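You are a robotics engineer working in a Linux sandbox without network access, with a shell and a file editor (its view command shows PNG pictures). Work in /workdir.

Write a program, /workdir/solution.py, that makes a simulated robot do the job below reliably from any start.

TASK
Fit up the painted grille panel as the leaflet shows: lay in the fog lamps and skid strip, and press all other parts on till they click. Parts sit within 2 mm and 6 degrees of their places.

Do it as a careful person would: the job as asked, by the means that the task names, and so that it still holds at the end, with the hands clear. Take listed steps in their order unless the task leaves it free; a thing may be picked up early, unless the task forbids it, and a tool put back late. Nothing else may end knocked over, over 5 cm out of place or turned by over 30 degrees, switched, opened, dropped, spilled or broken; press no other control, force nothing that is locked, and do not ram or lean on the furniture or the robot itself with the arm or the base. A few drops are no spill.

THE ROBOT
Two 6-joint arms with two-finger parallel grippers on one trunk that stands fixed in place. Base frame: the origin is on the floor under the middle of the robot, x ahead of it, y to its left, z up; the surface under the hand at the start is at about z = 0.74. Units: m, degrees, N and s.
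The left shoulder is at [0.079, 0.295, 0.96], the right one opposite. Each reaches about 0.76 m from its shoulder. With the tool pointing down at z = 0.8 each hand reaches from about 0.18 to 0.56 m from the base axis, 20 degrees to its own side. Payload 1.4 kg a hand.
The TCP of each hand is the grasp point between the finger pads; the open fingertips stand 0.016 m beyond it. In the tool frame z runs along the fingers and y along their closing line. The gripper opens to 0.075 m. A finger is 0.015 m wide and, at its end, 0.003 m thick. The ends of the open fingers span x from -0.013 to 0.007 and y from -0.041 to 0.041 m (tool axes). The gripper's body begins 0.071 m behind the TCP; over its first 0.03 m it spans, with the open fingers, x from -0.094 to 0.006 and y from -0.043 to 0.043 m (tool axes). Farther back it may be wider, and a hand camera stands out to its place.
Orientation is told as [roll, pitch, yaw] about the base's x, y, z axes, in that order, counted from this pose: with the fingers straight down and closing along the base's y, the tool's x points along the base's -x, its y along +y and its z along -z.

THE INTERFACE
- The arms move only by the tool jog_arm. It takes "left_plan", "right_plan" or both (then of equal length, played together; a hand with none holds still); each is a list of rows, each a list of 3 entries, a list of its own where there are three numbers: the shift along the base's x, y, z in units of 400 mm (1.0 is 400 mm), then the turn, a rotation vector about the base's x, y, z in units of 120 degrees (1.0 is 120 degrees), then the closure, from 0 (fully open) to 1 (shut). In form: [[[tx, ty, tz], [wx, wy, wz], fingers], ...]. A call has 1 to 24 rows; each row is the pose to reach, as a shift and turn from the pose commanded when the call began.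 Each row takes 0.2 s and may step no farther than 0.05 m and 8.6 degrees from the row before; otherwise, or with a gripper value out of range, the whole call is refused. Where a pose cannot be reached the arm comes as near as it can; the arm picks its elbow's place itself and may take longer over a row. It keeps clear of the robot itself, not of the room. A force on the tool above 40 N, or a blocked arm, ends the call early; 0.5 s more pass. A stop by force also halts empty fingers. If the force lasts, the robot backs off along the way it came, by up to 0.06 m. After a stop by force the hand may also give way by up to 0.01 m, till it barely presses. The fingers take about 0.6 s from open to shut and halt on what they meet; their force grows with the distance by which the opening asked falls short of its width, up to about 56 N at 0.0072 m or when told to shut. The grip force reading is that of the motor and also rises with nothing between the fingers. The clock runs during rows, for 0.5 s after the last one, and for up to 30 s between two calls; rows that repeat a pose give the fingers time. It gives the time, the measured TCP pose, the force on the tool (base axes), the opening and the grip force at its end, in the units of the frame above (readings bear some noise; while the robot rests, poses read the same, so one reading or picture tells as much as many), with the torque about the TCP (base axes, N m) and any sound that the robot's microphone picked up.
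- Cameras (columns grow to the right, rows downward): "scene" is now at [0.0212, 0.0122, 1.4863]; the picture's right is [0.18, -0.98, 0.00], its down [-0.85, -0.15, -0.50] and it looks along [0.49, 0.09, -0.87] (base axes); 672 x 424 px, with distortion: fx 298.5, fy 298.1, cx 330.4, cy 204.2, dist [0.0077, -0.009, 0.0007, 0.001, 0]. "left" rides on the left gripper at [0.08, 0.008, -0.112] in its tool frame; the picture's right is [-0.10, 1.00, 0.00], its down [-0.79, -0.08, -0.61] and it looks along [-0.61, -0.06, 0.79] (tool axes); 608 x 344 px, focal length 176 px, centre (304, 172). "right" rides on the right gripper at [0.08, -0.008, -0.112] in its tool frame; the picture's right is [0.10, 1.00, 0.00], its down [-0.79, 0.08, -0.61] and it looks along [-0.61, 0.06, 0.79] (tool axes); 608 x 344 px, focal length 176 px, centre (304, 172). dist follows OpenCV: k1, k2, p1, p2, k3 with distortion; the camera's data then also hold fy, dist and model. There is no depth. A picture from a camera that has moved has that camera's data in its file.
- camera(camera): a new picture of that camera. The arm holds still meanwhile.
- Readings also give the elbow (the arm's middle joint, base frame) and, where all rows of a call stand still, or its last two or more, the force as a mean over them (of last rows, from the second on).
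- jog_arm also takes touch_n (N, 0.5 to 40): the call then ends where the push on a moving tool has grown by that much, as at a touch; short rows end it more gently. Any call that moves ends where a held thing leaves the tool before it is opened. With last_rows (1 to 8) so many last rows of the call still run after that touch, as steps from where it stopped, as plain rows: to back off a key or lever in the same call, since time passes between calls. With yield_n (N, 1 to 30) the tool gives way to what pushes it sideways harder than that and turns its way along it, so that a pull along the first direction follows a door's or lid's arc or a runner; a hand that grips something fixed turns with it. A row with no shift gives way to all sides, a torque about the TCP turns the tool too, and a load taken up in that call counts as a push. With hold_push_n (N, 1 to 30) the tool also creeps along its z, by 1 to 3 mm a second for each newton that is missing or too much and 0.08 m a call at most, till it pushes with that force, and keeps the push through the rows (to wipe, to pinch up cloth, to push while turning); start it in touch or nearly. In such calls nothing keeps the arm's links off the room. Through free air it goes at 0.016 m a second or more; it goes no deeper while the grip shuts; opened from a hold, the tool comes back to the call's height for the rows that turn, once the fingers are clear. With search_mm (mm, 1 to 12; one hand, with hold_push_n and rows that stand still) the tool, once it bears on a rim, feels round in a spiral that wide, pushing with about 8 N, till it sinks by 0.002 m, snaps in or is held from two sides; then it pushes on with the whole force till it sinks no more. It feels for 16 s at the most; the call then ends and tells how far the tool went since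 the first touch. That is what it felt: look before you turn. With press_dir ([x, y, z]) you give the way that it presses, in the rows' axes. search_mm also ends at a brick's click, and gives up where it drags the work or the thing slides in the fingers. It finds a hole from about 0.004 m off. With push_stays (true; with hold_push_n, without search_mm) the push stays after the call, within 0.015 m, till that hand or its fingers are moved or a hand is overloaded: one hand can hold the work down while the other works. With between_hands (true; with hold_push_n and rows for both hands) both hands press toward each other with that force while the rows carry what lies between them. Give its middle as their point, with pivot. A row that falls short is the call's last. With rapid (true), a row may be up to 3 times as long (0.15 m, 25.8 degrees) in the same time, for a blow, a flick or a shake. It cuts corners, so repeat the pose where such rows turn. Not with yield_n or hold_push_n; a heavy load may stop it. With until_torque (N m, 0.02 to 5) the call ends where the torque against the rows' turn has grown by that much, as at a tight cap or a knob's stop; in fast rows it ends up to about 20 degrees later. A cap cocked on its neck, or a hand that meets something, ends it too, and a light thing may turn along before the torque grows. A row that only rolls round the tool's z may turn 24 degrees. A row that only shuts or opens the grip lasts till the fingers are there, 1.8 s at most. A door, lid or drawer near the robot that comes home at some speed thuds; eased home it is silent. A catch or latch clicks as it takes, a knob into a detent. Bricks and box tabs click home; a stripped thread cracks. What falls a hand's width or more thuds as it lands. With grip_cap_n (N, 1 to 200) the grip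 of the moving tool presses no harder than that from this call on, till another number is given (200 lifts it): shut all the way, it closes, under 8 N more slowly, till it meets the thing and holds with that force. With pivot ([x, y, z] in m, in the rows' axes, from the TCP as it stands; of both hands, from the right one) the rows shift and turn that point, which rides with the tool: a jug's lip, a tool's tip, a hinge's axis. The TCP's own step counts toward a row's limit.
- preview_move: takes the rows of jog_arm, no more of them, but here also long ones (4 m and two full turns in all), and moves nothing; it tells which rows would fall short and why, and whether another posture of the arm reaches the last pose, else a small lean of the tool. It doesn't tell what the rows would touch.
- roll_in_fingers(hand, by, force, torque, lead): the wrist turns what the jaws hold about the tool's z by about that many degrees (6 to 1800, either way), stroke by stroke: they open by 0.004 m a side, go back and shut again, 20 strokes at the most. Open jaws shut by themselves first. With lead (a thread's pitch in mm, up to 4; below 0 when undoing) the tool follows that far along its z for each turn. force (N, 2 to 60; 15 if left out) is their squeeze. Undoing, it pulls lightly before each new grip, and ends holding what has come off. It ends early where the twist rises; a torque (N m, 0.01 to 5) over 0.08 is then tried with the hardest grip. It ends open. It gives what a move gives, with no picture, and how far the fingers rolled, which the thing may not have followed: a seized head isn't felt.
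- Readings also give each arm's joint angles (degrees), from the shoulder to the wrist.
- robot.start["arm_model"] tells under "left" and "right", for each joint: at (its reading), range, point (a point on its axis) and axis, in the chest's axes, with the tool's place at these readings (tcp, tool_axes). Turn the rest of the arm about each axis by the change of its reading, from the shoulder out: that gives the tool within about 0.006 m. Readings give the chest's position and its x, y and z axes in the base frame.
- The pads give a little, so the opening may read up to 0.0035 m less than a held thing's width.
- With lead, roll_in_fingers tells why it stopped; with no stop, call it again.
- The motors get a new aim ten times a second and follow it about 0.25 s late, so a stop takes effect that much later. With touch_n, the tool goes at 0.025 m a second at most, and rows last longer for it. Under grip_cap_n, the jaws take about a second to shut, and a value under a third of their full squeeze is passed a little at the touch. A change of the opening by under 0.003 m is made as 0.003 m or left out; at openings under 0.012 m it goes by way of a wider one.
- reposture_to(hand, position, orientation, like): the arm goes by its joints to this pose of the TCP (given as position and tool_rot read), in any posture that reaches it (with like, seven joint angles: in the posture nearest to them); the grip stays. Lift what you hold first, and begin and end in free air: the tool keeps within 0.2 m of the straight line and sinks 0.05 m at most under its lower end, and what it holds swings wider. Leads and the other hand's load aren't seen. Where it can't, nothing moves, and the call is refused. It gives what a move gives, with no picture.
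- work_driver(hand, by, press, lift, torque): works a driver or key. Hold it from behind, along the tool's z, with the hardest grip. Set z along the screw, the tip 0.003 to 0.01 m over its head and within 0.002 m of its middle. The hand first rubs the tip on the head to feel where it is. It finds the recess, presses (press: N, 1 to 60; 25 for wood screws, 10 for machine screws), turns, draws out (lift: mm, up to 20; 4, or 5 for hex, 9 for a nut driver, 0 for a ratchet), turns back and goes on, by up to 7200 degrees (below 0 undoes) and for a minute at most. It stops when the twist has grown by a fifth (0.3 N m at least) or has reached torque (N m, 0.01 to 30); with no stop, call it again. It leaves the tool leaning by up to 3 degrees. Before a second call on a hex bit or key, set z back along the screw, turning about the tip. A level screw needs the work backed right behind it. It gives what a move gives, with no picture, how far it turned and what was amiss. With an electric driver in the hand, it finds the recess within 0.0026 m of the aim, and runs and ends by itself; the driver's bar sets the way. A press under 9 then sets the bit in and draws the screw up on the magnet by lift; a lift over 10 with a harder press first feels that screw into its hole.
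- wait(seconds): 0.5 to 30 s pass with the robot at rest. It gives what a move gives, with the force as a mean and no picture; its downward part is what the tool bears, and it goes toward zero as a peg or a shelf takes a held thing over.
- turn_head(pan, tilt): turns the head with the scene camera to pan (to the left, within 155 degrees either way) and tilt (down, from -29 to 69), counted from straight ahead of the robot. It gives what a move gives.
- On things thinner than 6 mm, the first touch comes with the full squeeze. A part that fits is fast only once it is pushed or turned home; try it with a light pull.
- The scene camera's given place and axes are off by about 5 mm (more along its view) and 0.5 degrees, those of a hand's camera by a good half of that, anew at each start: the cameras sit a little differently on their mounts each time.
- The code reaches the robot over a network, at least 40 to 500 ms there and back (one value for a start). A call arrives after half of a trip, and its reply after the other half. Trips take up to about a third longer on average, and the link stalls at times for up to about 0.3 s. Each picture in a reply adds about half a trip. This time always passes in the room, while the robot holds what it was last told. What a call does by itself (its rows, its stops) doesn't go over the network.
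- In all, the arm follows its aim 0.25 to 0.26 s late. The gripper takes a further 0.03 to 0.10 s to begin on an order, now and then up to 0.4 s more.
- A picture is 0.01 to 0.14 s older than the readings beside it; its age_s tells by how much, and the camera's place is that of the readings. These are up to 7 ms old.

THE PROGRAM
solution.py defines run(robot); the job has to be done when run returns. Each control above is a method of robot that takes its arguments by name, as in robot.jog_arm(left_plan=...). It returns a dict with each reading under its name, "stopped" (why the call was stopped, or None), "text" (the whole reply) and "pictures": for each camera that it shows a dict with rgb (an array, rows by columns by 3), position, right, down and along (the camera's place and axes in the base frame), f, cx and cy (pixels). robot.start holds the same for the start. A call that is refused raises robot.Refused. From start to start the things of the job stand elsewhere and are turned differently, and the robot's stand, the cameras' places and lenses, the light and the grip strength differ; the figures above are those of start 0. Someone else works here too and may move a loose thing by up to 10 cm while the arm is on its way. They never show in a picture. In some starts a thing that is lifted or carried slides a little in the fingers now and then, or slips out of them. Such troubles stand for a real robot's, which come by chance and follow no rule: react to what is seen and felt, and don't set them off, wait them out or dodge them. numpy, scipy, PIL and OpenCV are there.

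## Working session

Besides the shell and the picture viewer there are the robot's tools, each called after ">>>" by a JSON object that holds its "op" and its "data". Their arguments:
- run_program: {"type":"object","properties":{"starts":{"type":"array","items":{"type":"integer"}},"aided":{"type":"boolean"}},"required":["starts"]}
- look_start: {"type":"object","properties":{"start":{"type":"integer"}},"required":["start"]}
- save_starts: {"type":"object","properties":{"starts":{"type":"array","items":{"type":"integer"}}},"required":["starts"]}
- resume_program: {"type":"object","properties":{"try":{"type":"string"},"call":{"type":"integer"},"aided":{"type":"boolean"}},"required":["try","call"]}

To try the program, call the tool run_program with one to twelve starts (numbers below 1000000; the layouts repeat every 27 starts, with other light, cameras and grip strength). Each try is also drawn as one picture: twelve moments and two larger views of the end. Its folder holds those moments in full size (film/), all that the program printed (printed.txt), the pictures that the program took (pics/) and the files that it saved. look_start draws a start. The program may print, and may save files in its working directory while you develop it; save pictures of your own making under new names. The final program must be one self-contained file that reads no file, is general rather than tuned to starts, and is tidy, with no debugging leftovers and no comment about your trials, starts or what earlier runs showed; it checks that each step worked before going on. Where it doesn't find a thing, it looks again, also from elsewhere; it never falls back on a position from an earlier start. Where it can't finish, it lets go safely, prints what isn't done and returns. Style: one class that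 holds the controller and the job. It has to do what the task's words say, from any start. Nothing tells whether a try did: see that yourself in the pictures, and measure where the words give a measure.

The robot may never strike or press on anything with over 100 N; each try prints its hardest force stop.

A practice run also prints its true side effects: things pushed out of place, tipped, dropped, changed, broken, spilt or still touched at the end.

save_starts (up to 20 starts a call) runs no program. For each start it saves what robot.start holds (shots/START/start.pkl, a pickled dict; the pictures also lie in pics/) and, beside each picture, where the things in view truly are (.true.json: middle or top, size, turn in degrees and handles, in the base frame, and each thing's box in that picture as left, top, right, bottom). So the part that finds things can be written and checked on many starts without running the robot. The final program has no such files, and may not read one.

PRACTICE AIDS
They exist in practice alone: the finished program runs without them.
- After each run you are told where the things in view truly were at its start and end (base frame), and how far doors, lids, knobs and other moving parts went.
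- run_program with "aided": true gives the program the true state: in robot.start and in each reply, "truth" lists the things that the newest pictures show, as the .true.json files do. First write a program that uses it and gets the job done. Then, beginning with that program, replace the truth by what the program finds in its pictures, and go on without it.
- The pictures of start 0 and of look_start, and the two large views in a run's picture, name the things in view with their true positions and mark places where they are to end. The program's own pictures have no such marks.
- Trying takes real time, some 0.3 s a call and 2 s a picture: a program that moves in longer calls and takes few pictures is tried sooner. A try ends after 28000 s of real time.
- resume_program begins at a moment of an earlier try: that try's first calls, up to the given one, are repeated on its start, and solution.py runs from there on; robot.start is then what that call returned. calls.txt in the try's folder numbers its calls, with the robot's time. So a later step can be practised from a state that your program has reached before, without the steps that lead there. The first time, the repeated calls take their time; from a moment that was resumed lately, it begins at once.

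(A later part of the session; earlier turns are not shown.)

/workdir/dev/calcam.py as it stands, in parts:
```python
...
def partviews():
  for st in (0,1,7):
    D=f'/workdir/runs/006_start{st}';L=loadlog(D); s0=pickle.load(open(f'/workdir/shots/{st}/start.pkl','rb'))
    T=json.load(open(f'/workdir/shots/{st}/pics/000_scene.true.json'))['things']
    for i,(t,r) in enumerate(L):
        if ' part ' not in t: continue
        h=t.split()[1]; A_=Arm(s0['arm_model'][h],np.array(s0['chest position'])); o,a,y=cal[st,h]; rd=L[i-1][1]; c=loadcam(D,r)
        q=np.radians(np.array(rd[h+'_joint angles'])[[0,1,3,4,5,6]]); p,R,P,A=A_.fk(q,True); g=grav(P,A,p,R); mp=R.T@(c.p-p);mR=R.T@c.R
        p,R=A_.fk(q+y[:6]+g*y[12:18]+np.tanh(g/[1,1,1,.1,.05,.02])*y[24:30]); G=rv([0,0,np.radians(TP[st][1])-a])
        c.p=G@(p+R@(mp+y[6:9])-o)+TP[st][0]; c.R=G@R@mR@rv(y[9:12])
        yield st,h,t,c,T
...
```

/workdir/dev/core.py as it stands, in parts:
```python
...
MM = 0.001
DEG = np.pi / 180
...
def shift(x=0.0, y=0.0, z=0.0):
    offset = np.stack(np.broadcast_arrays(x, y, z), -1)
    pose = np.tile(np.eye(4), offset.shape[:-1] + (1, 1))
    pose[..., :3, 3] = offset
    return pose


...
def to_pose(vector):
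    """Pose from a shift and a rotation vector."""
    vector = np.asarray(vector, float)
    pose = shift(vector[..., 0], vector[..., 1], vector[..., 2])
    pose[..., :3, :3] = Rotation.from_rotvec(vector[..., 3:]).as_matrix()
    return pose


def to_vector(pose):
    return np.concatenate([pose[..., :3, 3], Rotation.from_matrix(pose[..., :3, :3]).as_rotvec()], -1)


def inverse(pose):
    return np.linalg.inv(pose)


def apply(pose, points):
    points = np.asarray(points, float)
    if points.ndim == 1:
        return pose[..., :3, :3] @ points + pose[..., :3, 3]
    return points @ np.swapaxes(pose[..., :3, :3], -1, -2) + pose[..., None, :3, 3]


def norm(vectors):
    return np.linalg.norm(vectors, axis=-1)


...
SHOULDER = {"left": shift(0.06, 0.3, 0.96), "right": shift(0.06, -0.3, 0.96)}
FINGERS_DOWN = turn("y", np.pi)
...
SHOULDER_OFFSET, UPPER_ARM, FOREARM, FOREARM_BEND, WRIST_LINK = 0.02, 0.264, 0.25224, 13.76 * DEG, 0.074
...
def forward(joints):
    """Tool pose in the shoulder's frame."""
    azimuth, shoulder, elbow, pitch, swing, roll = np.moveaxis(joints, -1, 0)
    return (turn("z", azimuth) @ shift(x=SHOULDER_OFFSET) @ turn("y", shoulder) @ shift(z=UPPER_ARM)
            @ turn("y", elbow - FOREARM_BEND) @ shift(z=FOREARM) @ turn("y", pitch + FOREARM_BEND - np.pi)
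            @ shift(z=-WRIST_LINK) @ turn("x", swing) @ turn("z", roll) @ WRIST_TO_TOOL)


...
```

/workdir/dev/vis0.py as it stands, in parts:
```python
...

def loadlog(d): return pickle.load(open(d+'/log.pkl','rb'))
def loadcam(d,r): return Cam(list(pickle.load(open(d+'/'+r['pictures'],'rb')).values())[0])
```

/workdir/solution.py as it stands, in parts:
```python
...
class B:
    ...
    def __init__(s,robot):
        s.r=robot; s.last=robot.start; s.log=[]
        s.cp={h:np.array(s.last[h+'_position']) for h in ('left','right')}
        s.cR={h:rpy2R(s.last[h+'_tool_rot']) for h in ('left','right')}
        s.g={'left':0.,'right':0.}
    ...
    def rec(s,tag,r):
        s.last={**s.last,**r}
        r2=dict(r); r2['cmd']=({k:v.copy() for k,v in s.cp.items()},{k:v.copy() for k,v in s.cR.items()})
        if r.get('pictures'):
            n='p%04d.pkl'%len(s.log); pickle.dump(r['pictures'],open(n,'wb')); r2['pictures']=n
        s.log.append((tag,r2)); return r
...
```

View /workdir/v/a.png

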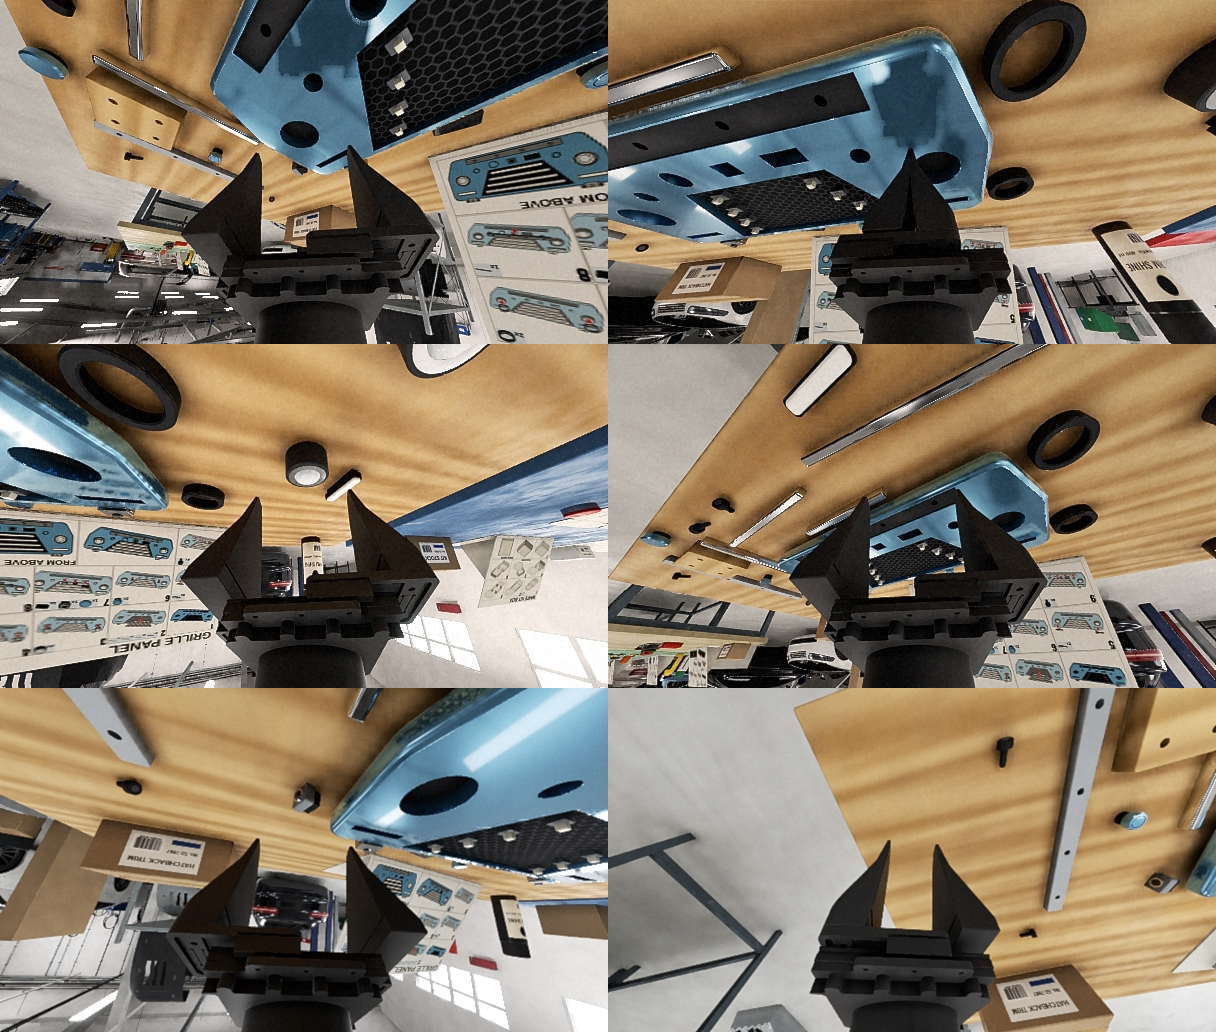

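View /workdir/v/b.png

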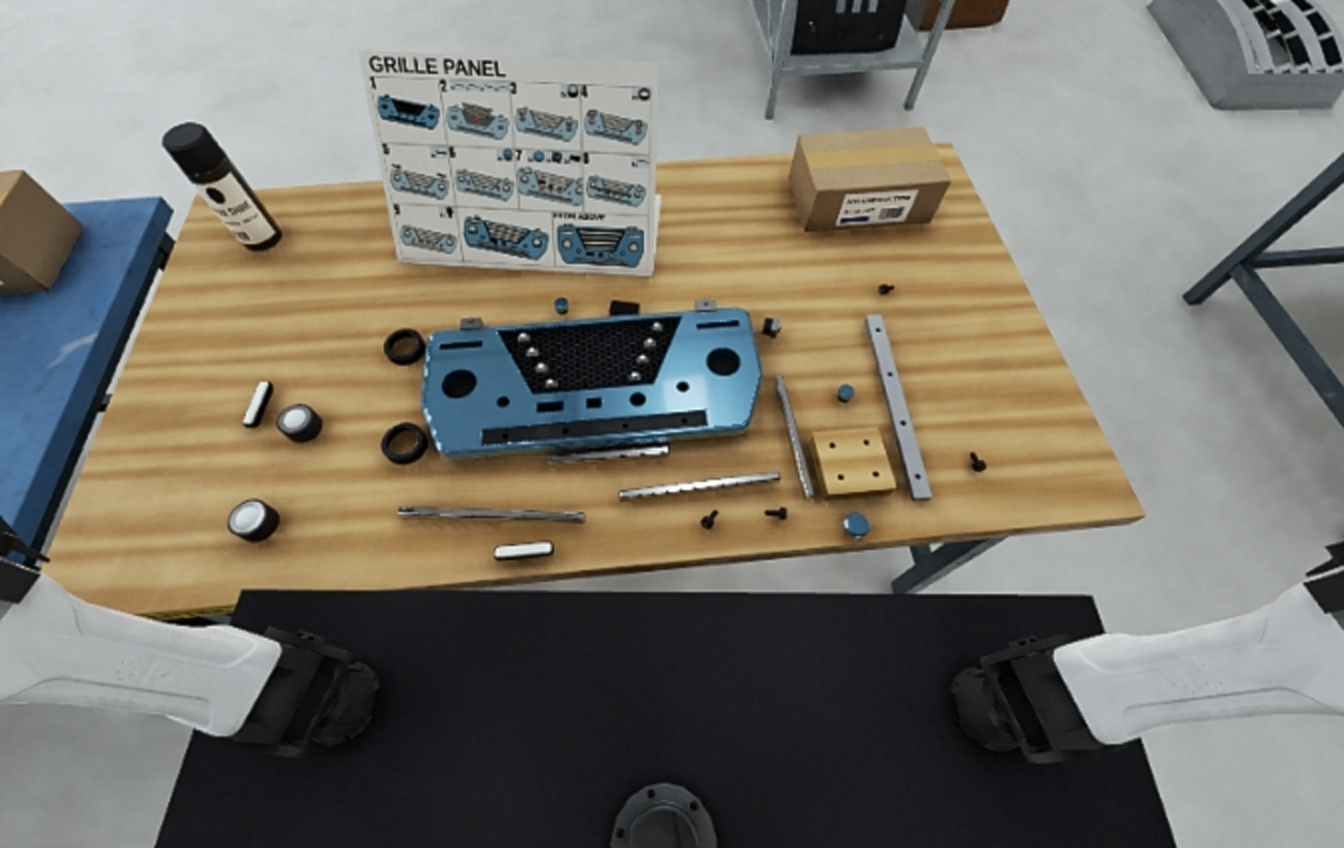

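```bash
mkdir -p /workdir/src && cd /workdir/src && cp ../dev/core.py a_core.py
cat >> a_core.py <<'E'


# What is estimated for each arm: how it differs from its readings, and the pose of the part it deals with.

OFFSETS, BASE, MOUNT, GIVE, LOCAL, PART = (slice(6 * k, 6 * k + 6) for k in range(6))
LOCAL_SIGMA = np.array([0.07, 0.06, 0.07, 0.12, 0.12, 0.15]) * DEG
GIVE_MEAN = np.array([0.13, 0.08, 0.05, 0.4, 0.17, 0.1]) * DEG
STATE_SIGMA = np.concatenate([np.array([1, 2, 2, 3.5, 1.5, 3.5]) * DEG, [6 * MM] * 3, [0.7 * DEG] * 3,
                              [2.5 * MM] * 3, [0.35 * DEG] * 3, 0.6 * GIVE_MEAN, LOCAL_SIGMA, [MM] * 6])


def true_tool(arm, states, joints):
    """Tool poses in the room for joint readings, with offsets, sag under gravity and play in the gears."""
    _, shoulder, elbow, pitch, _, _ = np.moveaxis(joints, -1, 0)
    upper, fore = UPPER_ARM * np.sin(shoulder), FOREARM * np.sin(shoulder + elbow - FOREARM_BEND)
    hand = apply(forward(joints * [0, 1, 1, 1, 1, 1]), [-0.025, 0, -0.09])
    at_wrist = 6.2 * WRIST_LINK * np.sin(shoulder + elbow + pitch) + 6.9 * (hand[..., 0] - SHOULDER_OFFSET - upper - fore)
    at_elbow = at_wrist + 20.3 * fore
    loads = np.stack(np.broadcast_arrays(arm.play, at_elbow + 32.6 * upper, at_elbow, at_wrist,
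                                         -np.tanh(hand[..., 1] / 0.007), 0), -1)
    actual = joints + states[..., OFFSETS] + states[..., LOCAL] + states[..., GIVE] * loads
    actual[..., 3] += states[..., GIVE][..., 5] * np.tanh(at_wrist / 0.1)
    return SHOULDER[arm.name] @ to_pose(states[..., BASE]) @ forward(actual)


def new_belief(sigma):
    return SimpleNamespace(mean=np.zeros(len(sigma)), cov=np.diag(np.square(sigma)))


def loosen(belief, block, sigma, keep=0.0):
    """Keeps only a share of what is known about a block of the state and adds new doubt."""
    belief.mean[block] *= keep
    belief.cov[block] *= keep
    belief.cov[:, block] *= keep
    belief.cov[block, block] += np.diag(np.square(sigma))


def root_of(belief):
    return np.linalg.cholesky(belief.cov + 1e-14 * np.eye(len(belief.mean)))


def adjust(belief, misfit, sigma, start=None, outlier=np.inf, shared=0.0):
    """The belief after learning that misfit(state) is zero, within sigma and an error shared by all entries."""
    root, size = root_of(belief), len(belief.mean)
    place = np.append(np.zeros(size) if start is None else np.linalg.solve(root, start - belief.mean), 0)
    for _ in range(3):
        state = belief.mean + root @ place[:size]
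        values = misfit(np.vstack([state, state + 1e-3 * root.T]))
        slopes = np.vstack([(values[1:] - values[0]) / 1e-3, np.full(values.shape[1], shared)])
        errors = values[0] + shared * place[size]
        weighted = slopes / np.square(sigma) / (1 + (errors / outlier) ** 2) ** 2
        information = weighted @ slopes.T + np.eye(size + 1)
        place -= np.linalg.solve(information, weighted @ errors + place)
    return SimpleNamespace(mean=belief.mean + root @ place[:size], surprise=norm(place),
                           cov=root @ inverse(information)[:size, :size] @ root.T)
E
cat > b_shapes.py <<'E'


# Shapes are unions of convex solids of one colour each, given in millimetres.

WOOD, BLACK, BLUE, GREY, WHITE, CHROME = range(6)
PALETTE = np.array([[200, 150, 80], [25, 25, 28], [75, 145, 190], [145, 145, 148], [225, 225, 225], [140, 140, 140.0]])


def prism(outline, low, high):
    return np.array([(x, y, z) for x, y in outline for z in (low, high)], float)


def oblong(length, width, x=0.0, y=0.0, corner=0.0):
    angles = (np.arange(4)[:, None] + np.linspace(0, 1, 4 if corner else 1)) * np.pi / 2
    centres = np.array([[1, 1], [-1, 1], [-1, -1], [1, -1]]) * [length / 2 - corner, width / 2 - corner] + [x, y]
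    return (centres[:, None] + corner * np.stack([np.cos(angles), np.sin(angles)], -1)).reshape(-1, 2)


def circle(diameter, x=0.0, y=0.0):
    angles = np.arange(24) * 15 * DEG
    return 0.5035 * diameter * np.stack([np.cos(angles), np.sin(angles)], -1) + [x, y]


def opening(outline, level=0.0):
    """A hole, as the dark patch that it makes in a face."""
    return prism(outline, level, level + 0.05), BLACK


def make_shape(traced, plain=()):
    """Face planes of all solids, and sample points along the edges of those that are traced in pictures."""
    planes, samples, corners = [], [], []
    for index, (points, colour) in enumerate([*traced, *plain]):
        hull = ConvexHull(np.asarray(points) * MM)
        planes.append(np.unique(hull.equations.round(7), axis=0))
        corners.append(hull.points[hull.vertices])
        for face, side in np.argwhere(hull.neighbors > np.arange(len(hull.neighbors))[:, None]):
            normals = hull.equations[[face, hull.neighbors[face, side]], :3]
            first, last = hull.points[np.delete(hull.simplices[face], side)]
            if index < len(traced) and normals[0] @ normals[1] < 0.9999 and norm(last - first) > 0.3 * MM:
                count = int(np.ceil(norm(last - first) / (3 * MM)))
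                step = (last - first) / count
                samples += [[*(first + (k + 0.5) * step), *step, *normals.ravel(), colour] for k in range(count)]
    samples, points = np.reshape(samples, (-1, 13)), np.vstack(corners)
    centre = (points.min(0) + points.max(0)) / 2
    return SimpleNamespace(planes=np.vstack(planes), starts=np.cumsum([0] + [len(p) for p in planes[:-1]]),
                           colours=np.array([colour for _, colour in [*traced, *plain]]), solids=corners,
                           corners=points, centre=centre, radius=norm(points - centre).max(),
                           points=samples[:, :3], steps=samples[:, 3:6], faces=samples[:, 6:12].reshape(-1, 2, 3),
                           paint=samples[:, 12].astype(int))


def make_finger(sections, side):
    """Each section: z, back x, front x, inner y and outer y, counted from the gripping face."""
    rings = [[(back, side * inner, z), (front, side * inner, z), (front, side * outer, z), (back, side * (inner + 1), z)]
             for z, back, front, inner, outer in sections]
    return make_shape([(a + b, BLACK) for a, b in zip(rings, rings[1:])])


FINGER_SECTIONS = [(15.5, -4, 5, 0, 1.5), (0, -15, 7, 0, 4), (-12, -23.5, 7, 0.4, 8), (-46, -48, 7, 2.2, 27)]
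FINGERS = {side: make_finger(FINGER_SECTIONS, side) for side in (1, -1)}
PALM = make_shape([], [(prism(oblong(104, 104, -42), -170, -62), BLACK)])

PANEL_OUTLINE = [(-203, -101), (203, -101), (235, -20), (235, 101), (-235, 101), (-235, -20)]
PANEL_HOLES = [[(-83.9, -21.85), (83.9, -21.85), (137.3, 93.3), (-137.3, 93.3)], oblong(300.8, 24.8, 0, -82),
               circle(48.4, -186, 6), circle(48.4, 186, 6), oblong(62.2, 10, -188, 72), oblong(62.2, 10, 188, 72),
               circle(17.3, -124, -30), circle(17.3, 124, -30), oblong(36.3, 16.4, -60, -44),
               oblong(20.2, 16.4, 0, -44), circle(22.4, 60, -44)]
PANEL = make_shape([opening(hole) for hole in PANEL_HOLES], [(prism(PANEL_OUTLINE, -30, 0), BLUE)])
E
cat > c_vision.py <<'E'


# Pictures. A body is a shape with its pose.

def read_picture(data):
    pose = shift(*data["position"])
    left, _, right = np.linalg.svd(np.array([data["right"], data["down"], data["along"]], float).T)
    pose[:3, :3] = left @ right
    return SimpleNamespace(rgb=np.asarray(data["rgb"], np.float32), pose=pose,
                           focal=np.array([data["f"], data.get("fy", data["f"])], float),
                           middle=np.array([data["cx"], data["cy"]]) - 0.5,
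                           lens=np.array(data.get("dist", np.zeros(5)), float))


def project(picture, points):
    """Pixels of points in the camera's frame."""
    flat = points[..., :2] / np.maximum(points[..., 2:], MM)
    if picture.lens.any():
        k1, k2, p1, p2, k3 = picture.lens
        square = np.minimum((flat**2).sum(-1, keepdims=True), 3)
        flat = flat * (1 + square * (k1 + square * (k2 + square * k3)) + 2 * flat @ [[p2], [p1]]) + square * [p2, p1]
    return flat * picture.focal + picture.middle


def in_frame(picture, pixels, margin=3):
    return ((pixels > margin) & (pixels < np.array(picture.rgb.shape[1::-1]) - 1 - margin)).all(-1)


def sample(image, pixels):
    """Values of an image at a two-dimensional array of pixels."""
    return cv2.remap(image, pixels.astype(np.float32), None, cv2.INTER_LINEAR, borderMode=cv2.BORDER_REPLICATE)


def unit(vectors):
    return vectors / (norm(vectors)[..., None] + 1e-12)


def moved(pose, bodies):
    return [(shape, pose @ own) for shape, own in bodies]


def cast(bodies, rays):
    """Distance and colour of what unit rays from the origin meet first."""
    distance, colour = np.full(len(rays), np.inf), np.full(len(rays), WOOD)
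    for shape, pose in bodies:
        near = np.flatnonzero(norm(np.cross(rays, apply(pose, shape.centre))) < shape.radius)
        if len(near):
            normals = shape.planes[:, :3] @ pose[:3, :3].T
            slope = rays[near] @ normals.T + 1e-12
            reach = (normals @ pose[:3, 3] - shape.planes[:, 3]) / slope
            enter = np.maximum.reduceat(np.where(slope < 0, reach, 0), shape.starts, 1)
            enter[enter >= np.minimum.reduceat(np.where(slope > 0, reach, np.inf), shape.starts, 1)] = np.inf
            nearer = enter.min(1) < distance[near]
            distance[near[nearer]] = enter.min(1)[nearer]
            colour[near[nearer]] = shape.colours[enter.argmin(1)[nearer]]
    return distance, colour


def outline(picture, bodies, others):
    """Points on the visible outlines of bodies in the camera's frame, with the colour step across each."""
    found = []
    for shape, pose in bodies:
        facing = (shape.faces * (inverse(pose)[:3, 3] - shape.points)[:, None]).sum(-1)
        rim = facing[:, 0] * facing[:, 1] < 0
        found.append(np.column_stack([apply(pose, shape.points[rim]), shape.steps[rim] @ pose[:3, :3].T,
                                      shape.faces[rim].sum(1) @ pose[:3, :3].T, shape.paint[rim]]))
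    found = np.vstack(found)
    found = found[(found[:, 2] > 0.02) & in_frame(picture, project(picture, found[:, :3]))]
    points, steps, paint = found[:, :3], found[:, 3:6], found[:, 9].astype(int)
    outward = unit(np.cross(points, steps))
    outward *= np.sign((outward * found[:, 6:9]).sum(1))[:, None]
    along = project(picture, points + steps / 2) - project(picture, points - steps / 2)
    across = unit(along[:, ::-1] * [1, -1])
    scale = ((project(picture, points + 1e-5 * outward) - project(picture, points)) * across).sum(1) / 1e-5
    rays = unit(points + np.array([-2, 0.02, 1.5])[:, None, None] * outward / (np.abs(scale)[:, None] + 1e-6))
    distance, colour = (a.reshape(3, -1) for a in cast(bodies + others, rays.reshape(-1, 3)))
    seen = (distance > norm(points) - [[0.02], [0.0005], [0.02]]).all(0) & (colour[1:] != paint).all(0)
    return SimpleNamespace(points=points[seen], across=(across * np.sign(scale)[:, None])[seen],
                           contrast=unit(PALETTE[colour[2]] - PALETTE[paint])[seen],
                           weight=np.minimum(norm(along) / 3, 1)[seen])


def search(picture, belief, place, edges):
    """The state, among those the belief allows, that lays the outline best on the picture."""
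    root = root_of(belief)
    every = slice(None, None, 1 + len(edges.points) // 250)
    points, across, contrast, weight = edges.points[every], edges.across[every], edges.contrast[every], edges.weight[every]
    pixels = project(picture, apply(place(np.vstack([belief.mean, belief.mean + 0.01 * root.T])), points))
    ways, sizes, _ = np.linalg.svd((pixels[1:] - pixels[0]).reshape(len(root), -1) / 0.01, full_matrices=False)
    spread = norm(sizes) / np.sqrt(len(points))
    basis = (root @ ways[:, :6]).T
    random = np.random.default_rng(0)
    trials = np.vstack([np.zeros(6), random.normal(size=(1500, 6)) * random.uniform(0.5, 1.6, (1500, 1))])
    best, scatter = trials[:1], 1.0
    while scatter * spread > 0.6:
        reach = np.clip(0.4 * scatter * spread, 1, 6)
        image = cv2.GaussianBlur(picture.rgb, (0, 0), 0.6 * reach)
        pixels = project(picture, apply(place(belief.mean + trials @ basis), points))
        step = ((sample(image, pixels + reach * across) - sample(image, pixels - reach * across)) * contrast).sum(-1)
        score = 60 * np.tanh(step / 50) @ weight / weight.sum() - 0.5 * (trials**2).sum(1)
        best = trials[np.argsort(-score)[:20]]
        scatter *= 0.7
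        jitter = random.normal(size=(500, 6)) * np.minimum(0.4 * scatter * sizes[0] / (sizes[:6] + 1e-9), 0.5 * scatter**0.5)
        trials = np.vstack([best, np.repeat(best, 25, 0) + jitter])
    return belief.mean + best[0] @ basis


def trace(picture, belief, place, bodies, others):
    """Fits the outline of bodies to a picture.

    place(states) gives the pose of the bodies' common frame in the camera's; others, in the camera's frame, may
    hide them. Returns the new belief, with the share and the length of the outline that was found.
    """
    def edges_at(state):
        pose = place(state)
        edges = outline(picture, moved(pose, bodies), others)
        edges.points = apply(inverse(pose), edges.points)
        return edges

    def misfit(states):
        return ((project(picture, apply(place(states), edges.points)) - targets) * edges.across).sum(-1)

    unseen = SimpleNamespace(mean=belief.mean, cov=belief.cov, surprise=0.0, share=0.0, length=0.0)
    edges = edges_at(belief.mean)
    if edges.weight.sum() < 4 or len(edges.points) < 6:
        return unseen
    state = search(picture, belief, place, edges)
    image = cv2.GaussianBlur(picture.rgb, (0, 0), 0.7)
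    for reach in (3, 2, 1.5):
        edges = edges_at(state)
        if edges.weight.sum() < 4:
            return unseen
        pixels = project(picture, apply(place(state), edges.points))
        offsets = np.arange(-reach - 1, reach + 1.1, 0.5)
        profile = (sample(image, pixels + offsets[:, None, None] * edges.across) * edges.contrast).sum(-1)
        slope = profile[2:] - profile[:-2]
        peaks = np.where((slope[1:-1] >= slope[2:]) & (slope[1:-1] > slope[:-2]), slope[1:-1], 0)
        index, column = (peaks / (1 + (offsets[2:-2, None] / reach) ** 2)).argmax(0), np.arange(len(pixels))
        before, peak, after = (slope[index + k, column] for k in range(3))
        fine = np.clip(0.25 * (after - before) / np.maximum(2 * peak - before - after, 1e-6), -0.25, 0.25)
        targets = pixels + (offsets[index + 2] + fine)[:, None] * edges.across
        weight = edges.weight * np.clip((peaks[index, column] - 4) / 8, 1e-6, 1)
        sigma = 0.3 * np.sqrt((1 + weight.sum() / 60) / weight)
        fit = adjust(belief, misfit, sigma, state, outlier=0.6 * reach, shared=0.2)
        state = fit.mean
    fit.length = weight @ (np.abs(misfit(state)) < 1)
    fit.share = fit.length / edges.weight.sum()
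    return fit
E
cat > ../dev/lib.py <<'E'
"""dev: load the src pieces into one namespace, with a tap on trace()"""
import glob,pickle,json,time,sys,os
_src=''.join(open(f).read() for f in sorted(glob.glob('/workdir/src/[a-y]_*.py')))
_src=_src.replace("    fit.share = fit.length /","    fit.dbg=(edges,targets,weight,misfit(state),project(picture, apply(place(state), edges.points)))\n    fit.share = fit.length /")
open('/tmp/_all.py','w').write(_src)
exec(compile(_src,'/tmp/_all.py','exec'))
np.set_printoptions(precision=2,suppress=True,linewidth=200)
def save(n,im): cv2.imwrite('/workdir/v/'+n+'.png',np.clip(im,0,255).astype(np.uint8)[...,::-1] if im.ndim==3 else im)
def toolread(r,h):
    T=shift(*r[h+'_position']); T[:3,:3]=Rotation.from_euler('xyz',r[h+'_tool_rot'],degrees=True).as_matrix(); return T@FINGERS_DOWN
def oldlog(st):
    D=f'/workdir/runs/006_start{st}'; L=pickle.load(open(D+'/log.pkl','rb'))
    for i,(t,r) in enumerate(L):
        if t.startswith('cam'): yield t,(lambda r=r:read_picture(list(pickle.load(open(D+'/'+r['pictures'],'rb')).values())[0])),L[i-1][1]
def start(st): return pickle.load(open(f'/workdir/shots/{st}/start.pkl','rb'))
def truth(st): return json.load(open(f'/workdir/shots/{st}/pics/000_scene.true.json'))['things']
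def draw(pic,fits,box=None,z=2,size=None):
    if box is None: box=(0,0,pic.rgb.shape[1],pic.rgb.shape[0])
    x0,y0,x1,y1=[int(v) for v in box]
    if size: z=size/(x1-x0)
    M=np.array([[z,0,(0.5-x0)*z-.5],[0,z,(0.5-y0)*z-.5]])
    im=cv2.warpAffine(pic.rgb,M,(int(round((x1-x0)*z)),int(round((y1-y0)*z))),flags=cv2.INTER_CUBIC).clip(0,255).astype(np.uint8)
    for f in fits:
        if not hasattr(f,'dbg'): continue
        e,t,w,r,px=f.dbg
        for p,ww,rr,w0 in zip(px,w,r,e.weight):
            q=M@[*p,1]; cv2.circle(im,(int(q[0]*16),int(q[1]*16)),12,(0,255,0) if abs(rr)<1 and ww>.3*w0 else (255,0,0),-1,cv2.LINE_AA,4)
    return im
def grid(ims,n):
    ims=list(ims)+[np.zeros_like(ims[0])]*(-len(ims)%n)
    return np.vstack([np.hstack(ims[i:i+n]) for i in range(0,len(ims),n)])
E
cat > /tmp/a.py <<'E'
import sys; sys.path.insert(0,'/workdir/dev')
from lib import *
ims=[]
for t,p,rd in oldlog(0):
    if 'right fing' in t:
        h='right'; pic=p(); M=inverse(toolread(rd,h))@pic.pose; w=rd[h+'_gripper_width']
        t0=time.time()
        f=trace(pic,new_belief(STATE_SIGMA[MOUNT]),lambda s:inverse(M@to_pose(s)),[(FINGERS[s],shift(y=s*w/2)) for s in (1,-1)],[(PALM,inverse(M))])
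        print(w,f.share,f.length,f.mean[:3]*1e3,f.mean[3:]/DEG,time.time()-t0)
        ims.append(draw(pic,[f],(170,135,440,270),2.4))
save('a',grid(ims,2))
E
rm -f ../v/*; python3 /tmp/a.py
```

```text
0.0 0.31257118807386564 13.5382628683314 [ 0.69 -8.8   1.05] [0.11 0.12 0.09] 0.052458763122558594
0.0111 0.5158219298922606 41.882056754934666 [-0.   -4.92  1.83] [ 0.02 -0.1  -0.13] 0.05646824836730957
0.023 0.4974461672225744 36.0125858170325 [ 0.45 -4.76  1.89] [-0.07 -0.18 -0.27] 0.04639911651611328
0.0371 0.5915470277808519 51.88331741439905 [ 0.17 -6.49 -0.69] [ 0.04 -0.   -0.21] 0.05430889129638672
0.0559 0.600823338672637 52.77941039986575 [ 0.46 -7.52  0.16] [-0.12 -0.11 -0.25] 0.05418658256530762
0.075 0.5561798339306032 49.869538004377034 [ 0.52 -7.54 -1.44] [-0.32 -0.13 -0.19] 0.05130743980407715
```

View /workdir/v/a.png

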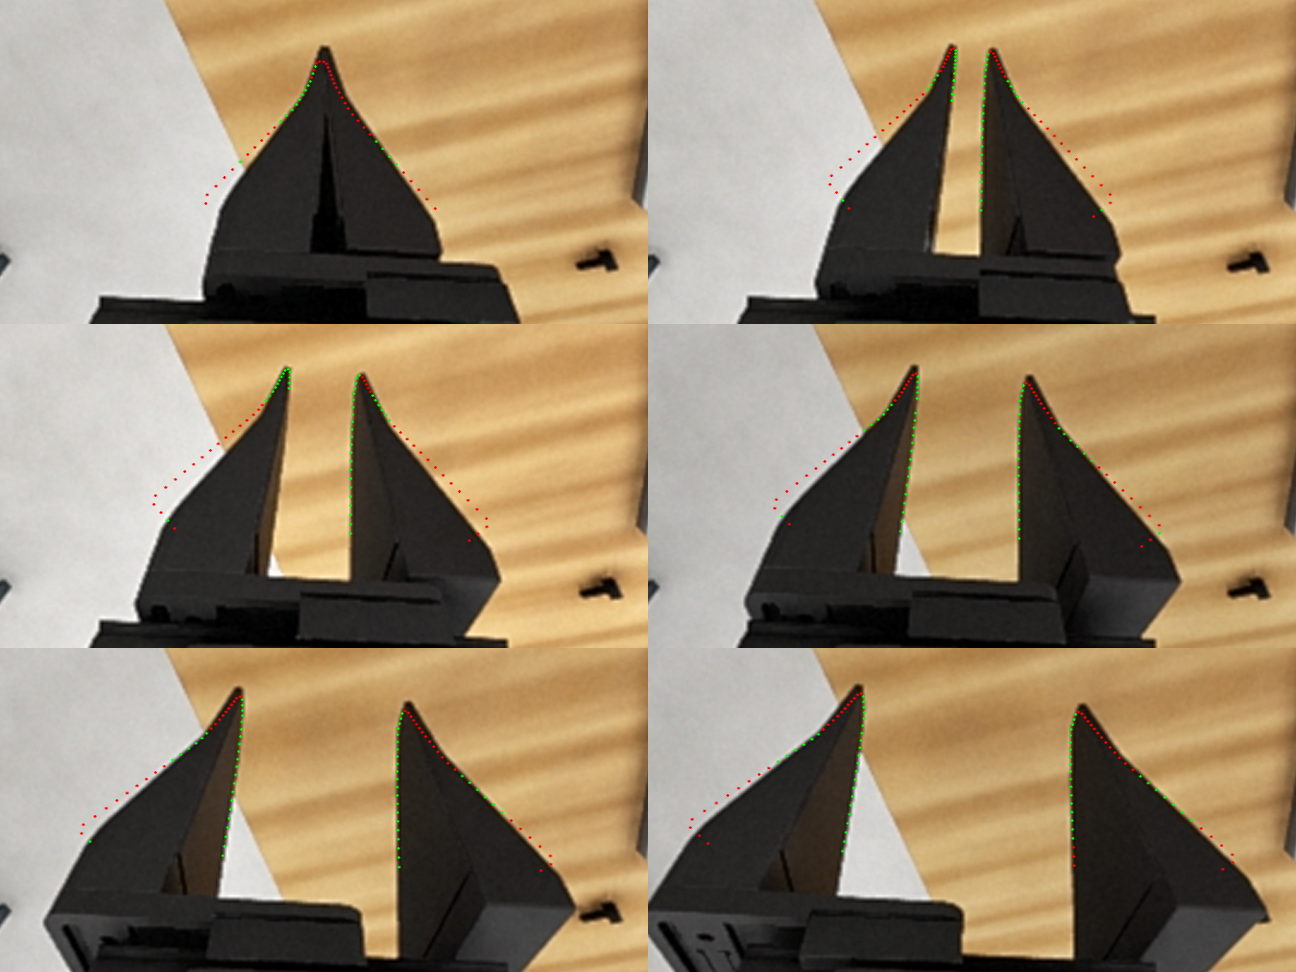

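```bash
cd /workdir/dev && cat > fitshape.py <<'E'
from lib import *
def sdist(pic,solids,T,tg):
    d=np.full(len(tg),1e9)
    for s in solids:
        p=project(pic,apply(T,np.asarray(s)*MM)); h=p[cv2.convexHull(p.astype(np.float32),returnPoints=False)[:,0]]
        e=np.roll(h,-1,0)-h; n=unit(e[:,::-1]*[1,-1]); n*=np.sign(((h-h.mean(0))*n).sum(1))[:,None]
        d=np.minimum(d,(tg@n.T-(h*n).sum(1)).max(1))
    return d
def solve(views,build,p,p0,ps,X,xs,iters=3):
    """views: (group, pic, place(x), targets, weight, extra). X[group] nuisance (prior xs)"""
    G=sorted({v[0] for v in views},key=str); n=len(xs); m=len(p)
    for it in range(iters):
        H=np.diag(np.r_[1/ps**2,np.tile(1/xs**2,len(G))]); g=H@np.r_[p-p0,np.concatenate([X[k] for k in G])]; R=[]
        for k,pic,place,tg,w,ex in views:
            f=lambda p,x:sdist(pic,build(p,ex),place(x),tg)
            r=f(p,X[k]); J=np.array([(f(p+e*.02,X[k])-r)/.02 for e in np.eye(m)]+[(f(p,X[k]+e*1e-4)-r)/1e-4 for e in np.eye(n)])
            W=w/(1+(r/.7)**2)/.4**2; i=np.r_[:m,m+n*G.index(k)+np.arange(n)]
            H[np.ix_(i,i)]+=(J*W)@J.T; g[i]+=(J*W)@r; R.append(r[w>.3])
        d=-np.linalg.solve(H,g); p=p+d[:m]
        for j,k in enumerate(G): X[k]=X[k]+d[m+n*j:m+n*j+n]
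    return p,np.sqrt(np.diag(inverse(H)))[:m],1.48*np.median(abs(np.concatenate(R)))
E
cat > fitfing.py <<'E'
from fitshape import *
V=[]
for st in (0,1,7):
  for t,p,rd in oldlog(st):
    if 'fing' in t:
        h=t.split()[1]; pic=p(); V.append(((st,h),pic,inverse(toolread(rd,h))@pic.pose,rd[h+'_gripper_width']))
for st in range(27):
    s=start(st)
    for h in('left','right'):
        pic=read_picture(s['pictures'][h]); V.append(((st,h),pic,inverse(toolread(s,h))@pic.pose,s[h+'_gripper_width']))
for h in('left','right'): print(np.mean([to_vector(v[2]) for v in V if v[0][1]==h],0).round(5).tolist(),np.std([to_vector(v[2]) for v in V if v[0][1]==h],0)*1e3)
p0=np.array([(16,-4,5,0,1.5),(5,-11.5,7,0,3.5),(-5,-18.5,7,.2,7),(-46,-48,7,2.2,23)]).ravel(); p=p0.copy(); ps=np.array([[.5,2,1,.3,1],[.1,2,1,.3,2],[3,3,1,1,3],[.1,4,2,2,4]]).ravel()
X={v[0]:np.zeros(6) for v in V}
def build(p,w):
    out=[]
    for side in(1,-1):
        r=[[(b,side*(i+w*500),z),(f,side*(i+w*500),z),(f,side*(o+w*500),z),(b,side*(i+1+w*500),z)] for z,b,f,i,o in p.reshape(-1,5)]
        out+=[a+b for a,b in zip(r,r[1:])]
    return out
for it in range(5):
    F={s:make_finger(p.reshape(-1,5),s) for s in(1,-1)}; views=[]; fs=[]
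    for k,pic,M,w in V:
        place=lambda s,M=M:inverse(M@to_pose(s))
        f=trace(pic,new_belief(STATE_SIGMA[MOUNT]),place,[(F[s],shift(y=s*w/2)) for s in (1,-1)],[(PALM,inverse(M))]); fs.append(f)
        if it<3: X[k]=f.mean
        if f.share>.4: views.append((k,pic,place,f.dbg[1],f.dbg[2],w))
    p,sd,r=solve(views,build,p,p0,ps,X,STATE_SIGMA[MOUNT]); print(len(views),r,np.mean([f.share for f in fs]))
print(p.reshape(-1,5),sd.reshape(-1,5)); A=np.array(list(X.values()))/[MM,MM,MM,DEG,DEG,DEG]; print(A.mean(0),A.std(0))
for v,f in list(zip(V,fs))[:18]: print(v[0],v[3],round(f.share,2),f.mean/[MM,MM,MM,DEG,DEG,DEG])
save('a',grid([draw(V[i][1],[fs[i]],(170,135,440,270),2.4) for i in (6,8,11,40)],2))
E
rm -f ../v/*; time python3 fitfing.py
```

```text
[0.07986, 0.00809, -0.11251, -0.49608, -0.54723, 1.60222] [0.17 0.17 0.19 1.13 0.96 1.19]
[0.08003, -0.00833, -0.11192, -0.53316, -0.48395, 1.41576] [0.16 0.18 0.18 1.27 0.93 1.  ]
90 0.25556981662806977 0.6692809298679613
90 0.21070962505832652 0.7541077992620828
90 0.20168749494238683 0.7971940536366204
90 0.19445712618911898 0.7983903260919593
90 0.1917188518899934 0.8033275732711821
[[ 16.91  -5.04   5.89   0.17   2.67]
 [  4.98 -15.91   6.28   0.12   4.49]
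 [-10.75 -29.87   6.48   0.98   7.18]
 [-46.26 -58.93   6.26   2.57  22.27]] [[0.19 0.32 0.28 0.04 0.05]
 [0.1  0.36 0.28 0.04 0.08]
 [0.21 0.39 0.28 0.05 0.06]
 [0.09 0.62 0.28 0.1  0.07]]
[ 0.1  -1.62  2.13  0.08  0.    0.  ] [1.51 1.75 3.01 0.18 0.17 0.17]
(0, 'left') 0.0 0.78 [ 0.56 -2.28  5.14  0.23 -0.02 -0.18]
(0, 'left') 0.0111 0.88 [ 0.42 -1.15  0.72  0.08 -0.04 -0.1 ]
(0, 'left') 0.023 0.87 [ 0.37 -1.04  0.34  0.01 -0.07 -0.14]
(0, 'left') 0.0371 0.87 [ 0.75 -1.23 -0.4  -0.   -0.08 -0.03]
(0, 'left') 0.0559 0.9 [ 0.8  -1.45 -0.25  0.08 -0.17 -0.16]
(0, 'left') 0.075 0.87 [ 0.54 -1.46 -0.73 -0.   -0.05 -0.07]
(0, 'right') 0.0 0.89 [-0.17 -5.82  2.47  0.35  0.08  0.07]
(0, 'right') 0.0111 0.93 [-0.46 -5.14  0.93  0.08  0.04  0.17]
(0, 'right') 0.023 0.93 [-0.33 -4.94  0.08  0.11  0.05  0.07]
(0, 'right') 0.0371 0.94 [-0.31 -5.39  0.64  0.13  0.07  0.03]
(0, 'right') 0.0559 0.94 [-0.4  -5.3   0.41  0.08  0.1  -0.04]
(0, 'right') 0.075 0.94 [-0.32 -5.16  0.11  0.11  0.08 -0.05]
(1, 'left') 0.0 0.72 [ 0.76 -2.06 -1.69  0.2   0.07  0.14]
(1, 'left') 0.0109 0.9 [ 0.41 -1.86  3.82  0.12  0.22  0.12]
(1, 'left') 0.0229 0.9 [ 0.18 -1.65  3.13  0.06  0.32  0.04]
(1, 'left') 0.0369 0.9 [ 0.55 -1.87  3.19  0.17  0.17  0.01]
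(1, 'left') 0.0559 0.91 [ 0.89 -1.97  2.94  0.07  0.07  0.15]
(1, 'left') 0.0749 0.91 [ 0.68 -1.9   2.79  0.12  0.15  0.1 ]
real	0m35.967s
user	0m35.018s
sys	0m2.178s
```

View /workdir/v/a.png

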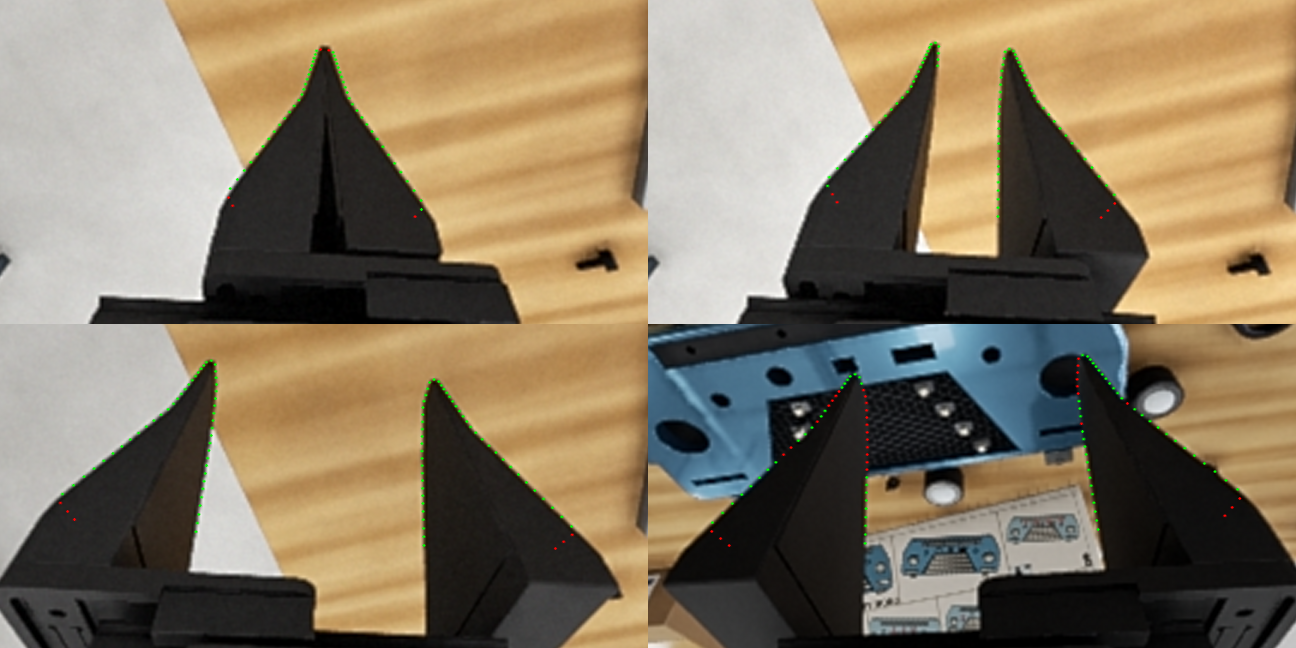

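```bash
cd /workdir/dev && sed -i 's/^for v,f in list(zip(V,fs)).*$/for h in("left","right"): A=np.array([X[k] for k in X if k[1]==h])\/[MM,MM,MM,DEG,DEG,DEG]; print(h,A.mean(0),A.std(0)); print(A[:,:3].T.round(1))/' fitfing.py && python3 fitfing.py | tail -9; python3 - <<'E'
import pickle,numpy as np
s=pickle.load(open('/workdir/shots/0/start.pkl','rb'))
print({k:v for k,v in s['pictures']['left'].items() if k!='rgb'})
print(s['arm_model']['left'])
E
```

```text
[ 0.1  -1.62  2.13  0.08  0.    0.  ] [1.51 1.75 3.01 0.18 0.17 0.17]
left [-0.32 -1.93  2.16  0.09 -0.03 -0.02] [1.29 1.47 2.98 0.17 0.14 0.17]
[[ 0.2  0.6 -1.7  0.1  0.6  0.3 -0.3  1.7 -1.2  0.8 -1.9 -0.3  0.2 -2.  -0.3 -3.  -0.6 -0.4 -0.4  0.6 -0.5 -3.1 -1.   0.4  0.8 -1.   2.8]
 [-1.1 -1.7 -2.8 -3.7 -1.1 -3.8 -4.9 -2.  -0.4 -2.4 -2.3  1.  -1.5 -1.9 -3.3 -0.6 -2.9  0.8 -0.9 -2.4 -1.7 -3.  -0.2 -3.6  0.5 -3.  -3.3]
 [-0.8  3.1  2.1  3.6  0.8  4.7  1.2 -1.1  4.6  5.3  2.1  6.7  6.2  5.5 -0.9  7.3 -1.3  2.5  5.2 -2.1  0.8 -1.4 -3.   2.1 -2.7  3.9  3.7]]
right [ 0.51 -1.3   2.11  0.07  0.04  0.02] [1.6  1.93 3.04 0.18 0.19 0.16]
[[-1.6  0.2  1.4  1.2  0.9 -0.5  1.1 -1.1  1.7  2.7  0.7  2.4 -1.5 -0.1  2.5  0.5  3.  -2.9  0.8 -2.8  2.1 -0.7  2.9 -0.3 -0.2 -0.2  1.7]
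 [-5.1 -0.2  2.1  0.1 -2.5 -1.6  0.  -1.9 -0.2 -4.1 -2.9 -3.9 -3.8 -1.7  1.   1.8 -0.7 -2.4 -0.2 -1.8  2.3 -2.6 -3.4  0.5 -2.2 -2.   0.1]
 [ 0.7  1.8 -1.6  1.   0.8 -1.5  0.2  7.1  4.   0.5  0.6  4.2 -0.5 -2.1  4.5  2.1  4.4 -0.3  8.   7.1  4.2 -0.6 -1.7  5.1  2.9 -1.2  7.3]]
{'position': array([0.2447, 0.233 , 1.0824]), 'right': array([0.0964, 0.9954, 0.0041]), 'down': array([ 0.7848, -0.0784,  0.6147]), 'along': array([ 0.6122, -0.0561, -0.7887]), 'f': 176.3, 'cx': 304.0, 'cy': 172.0, 'age_s': 0.042}
{'at': [13.69, 9.9, 0.0, 96.04, 73.96, 90.24, 13.7], 'range': [[-148.0, 173.0], [-88.0, 118.0], [0.0, 0.0], [2.0, 175.0], [-88.0, 88.0], [2.0, 178.0], [-118.0, 118.0]], 'point': [[0.06, 0.3, -0.0409], [0.0794, 0.2952, 0.0], [0.0794, 0.2952, 0.0], [0.1235, 0.2845, 0.2601], [0.3684, 0.2248, 0.2505], [0.4069, 0.2155, 0.1766], [0.3686, 0.225, 0.1412]], 'axis': [[0.0, 0.0, -1.0], [0.2367, 0.9716, 0.0], [0.0, 0.0, 0.0], [0.2367, 0.9716, 0.0], [0.2367, 0.9716, 0.0], [0.9716, -0.2367, 0.0018], [-0.0027, -0.0036, 1.0]], 'slides': [False, False, False, False, False, False, False], 'tcp': [0.325, 0.2254, 0.0101], 'tool_axes': [[-1.0, -0.0002, -0.0027], [-0.0002, 1.0, 0.0036], [0.0027, 0.0036, -1.0]]}
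```

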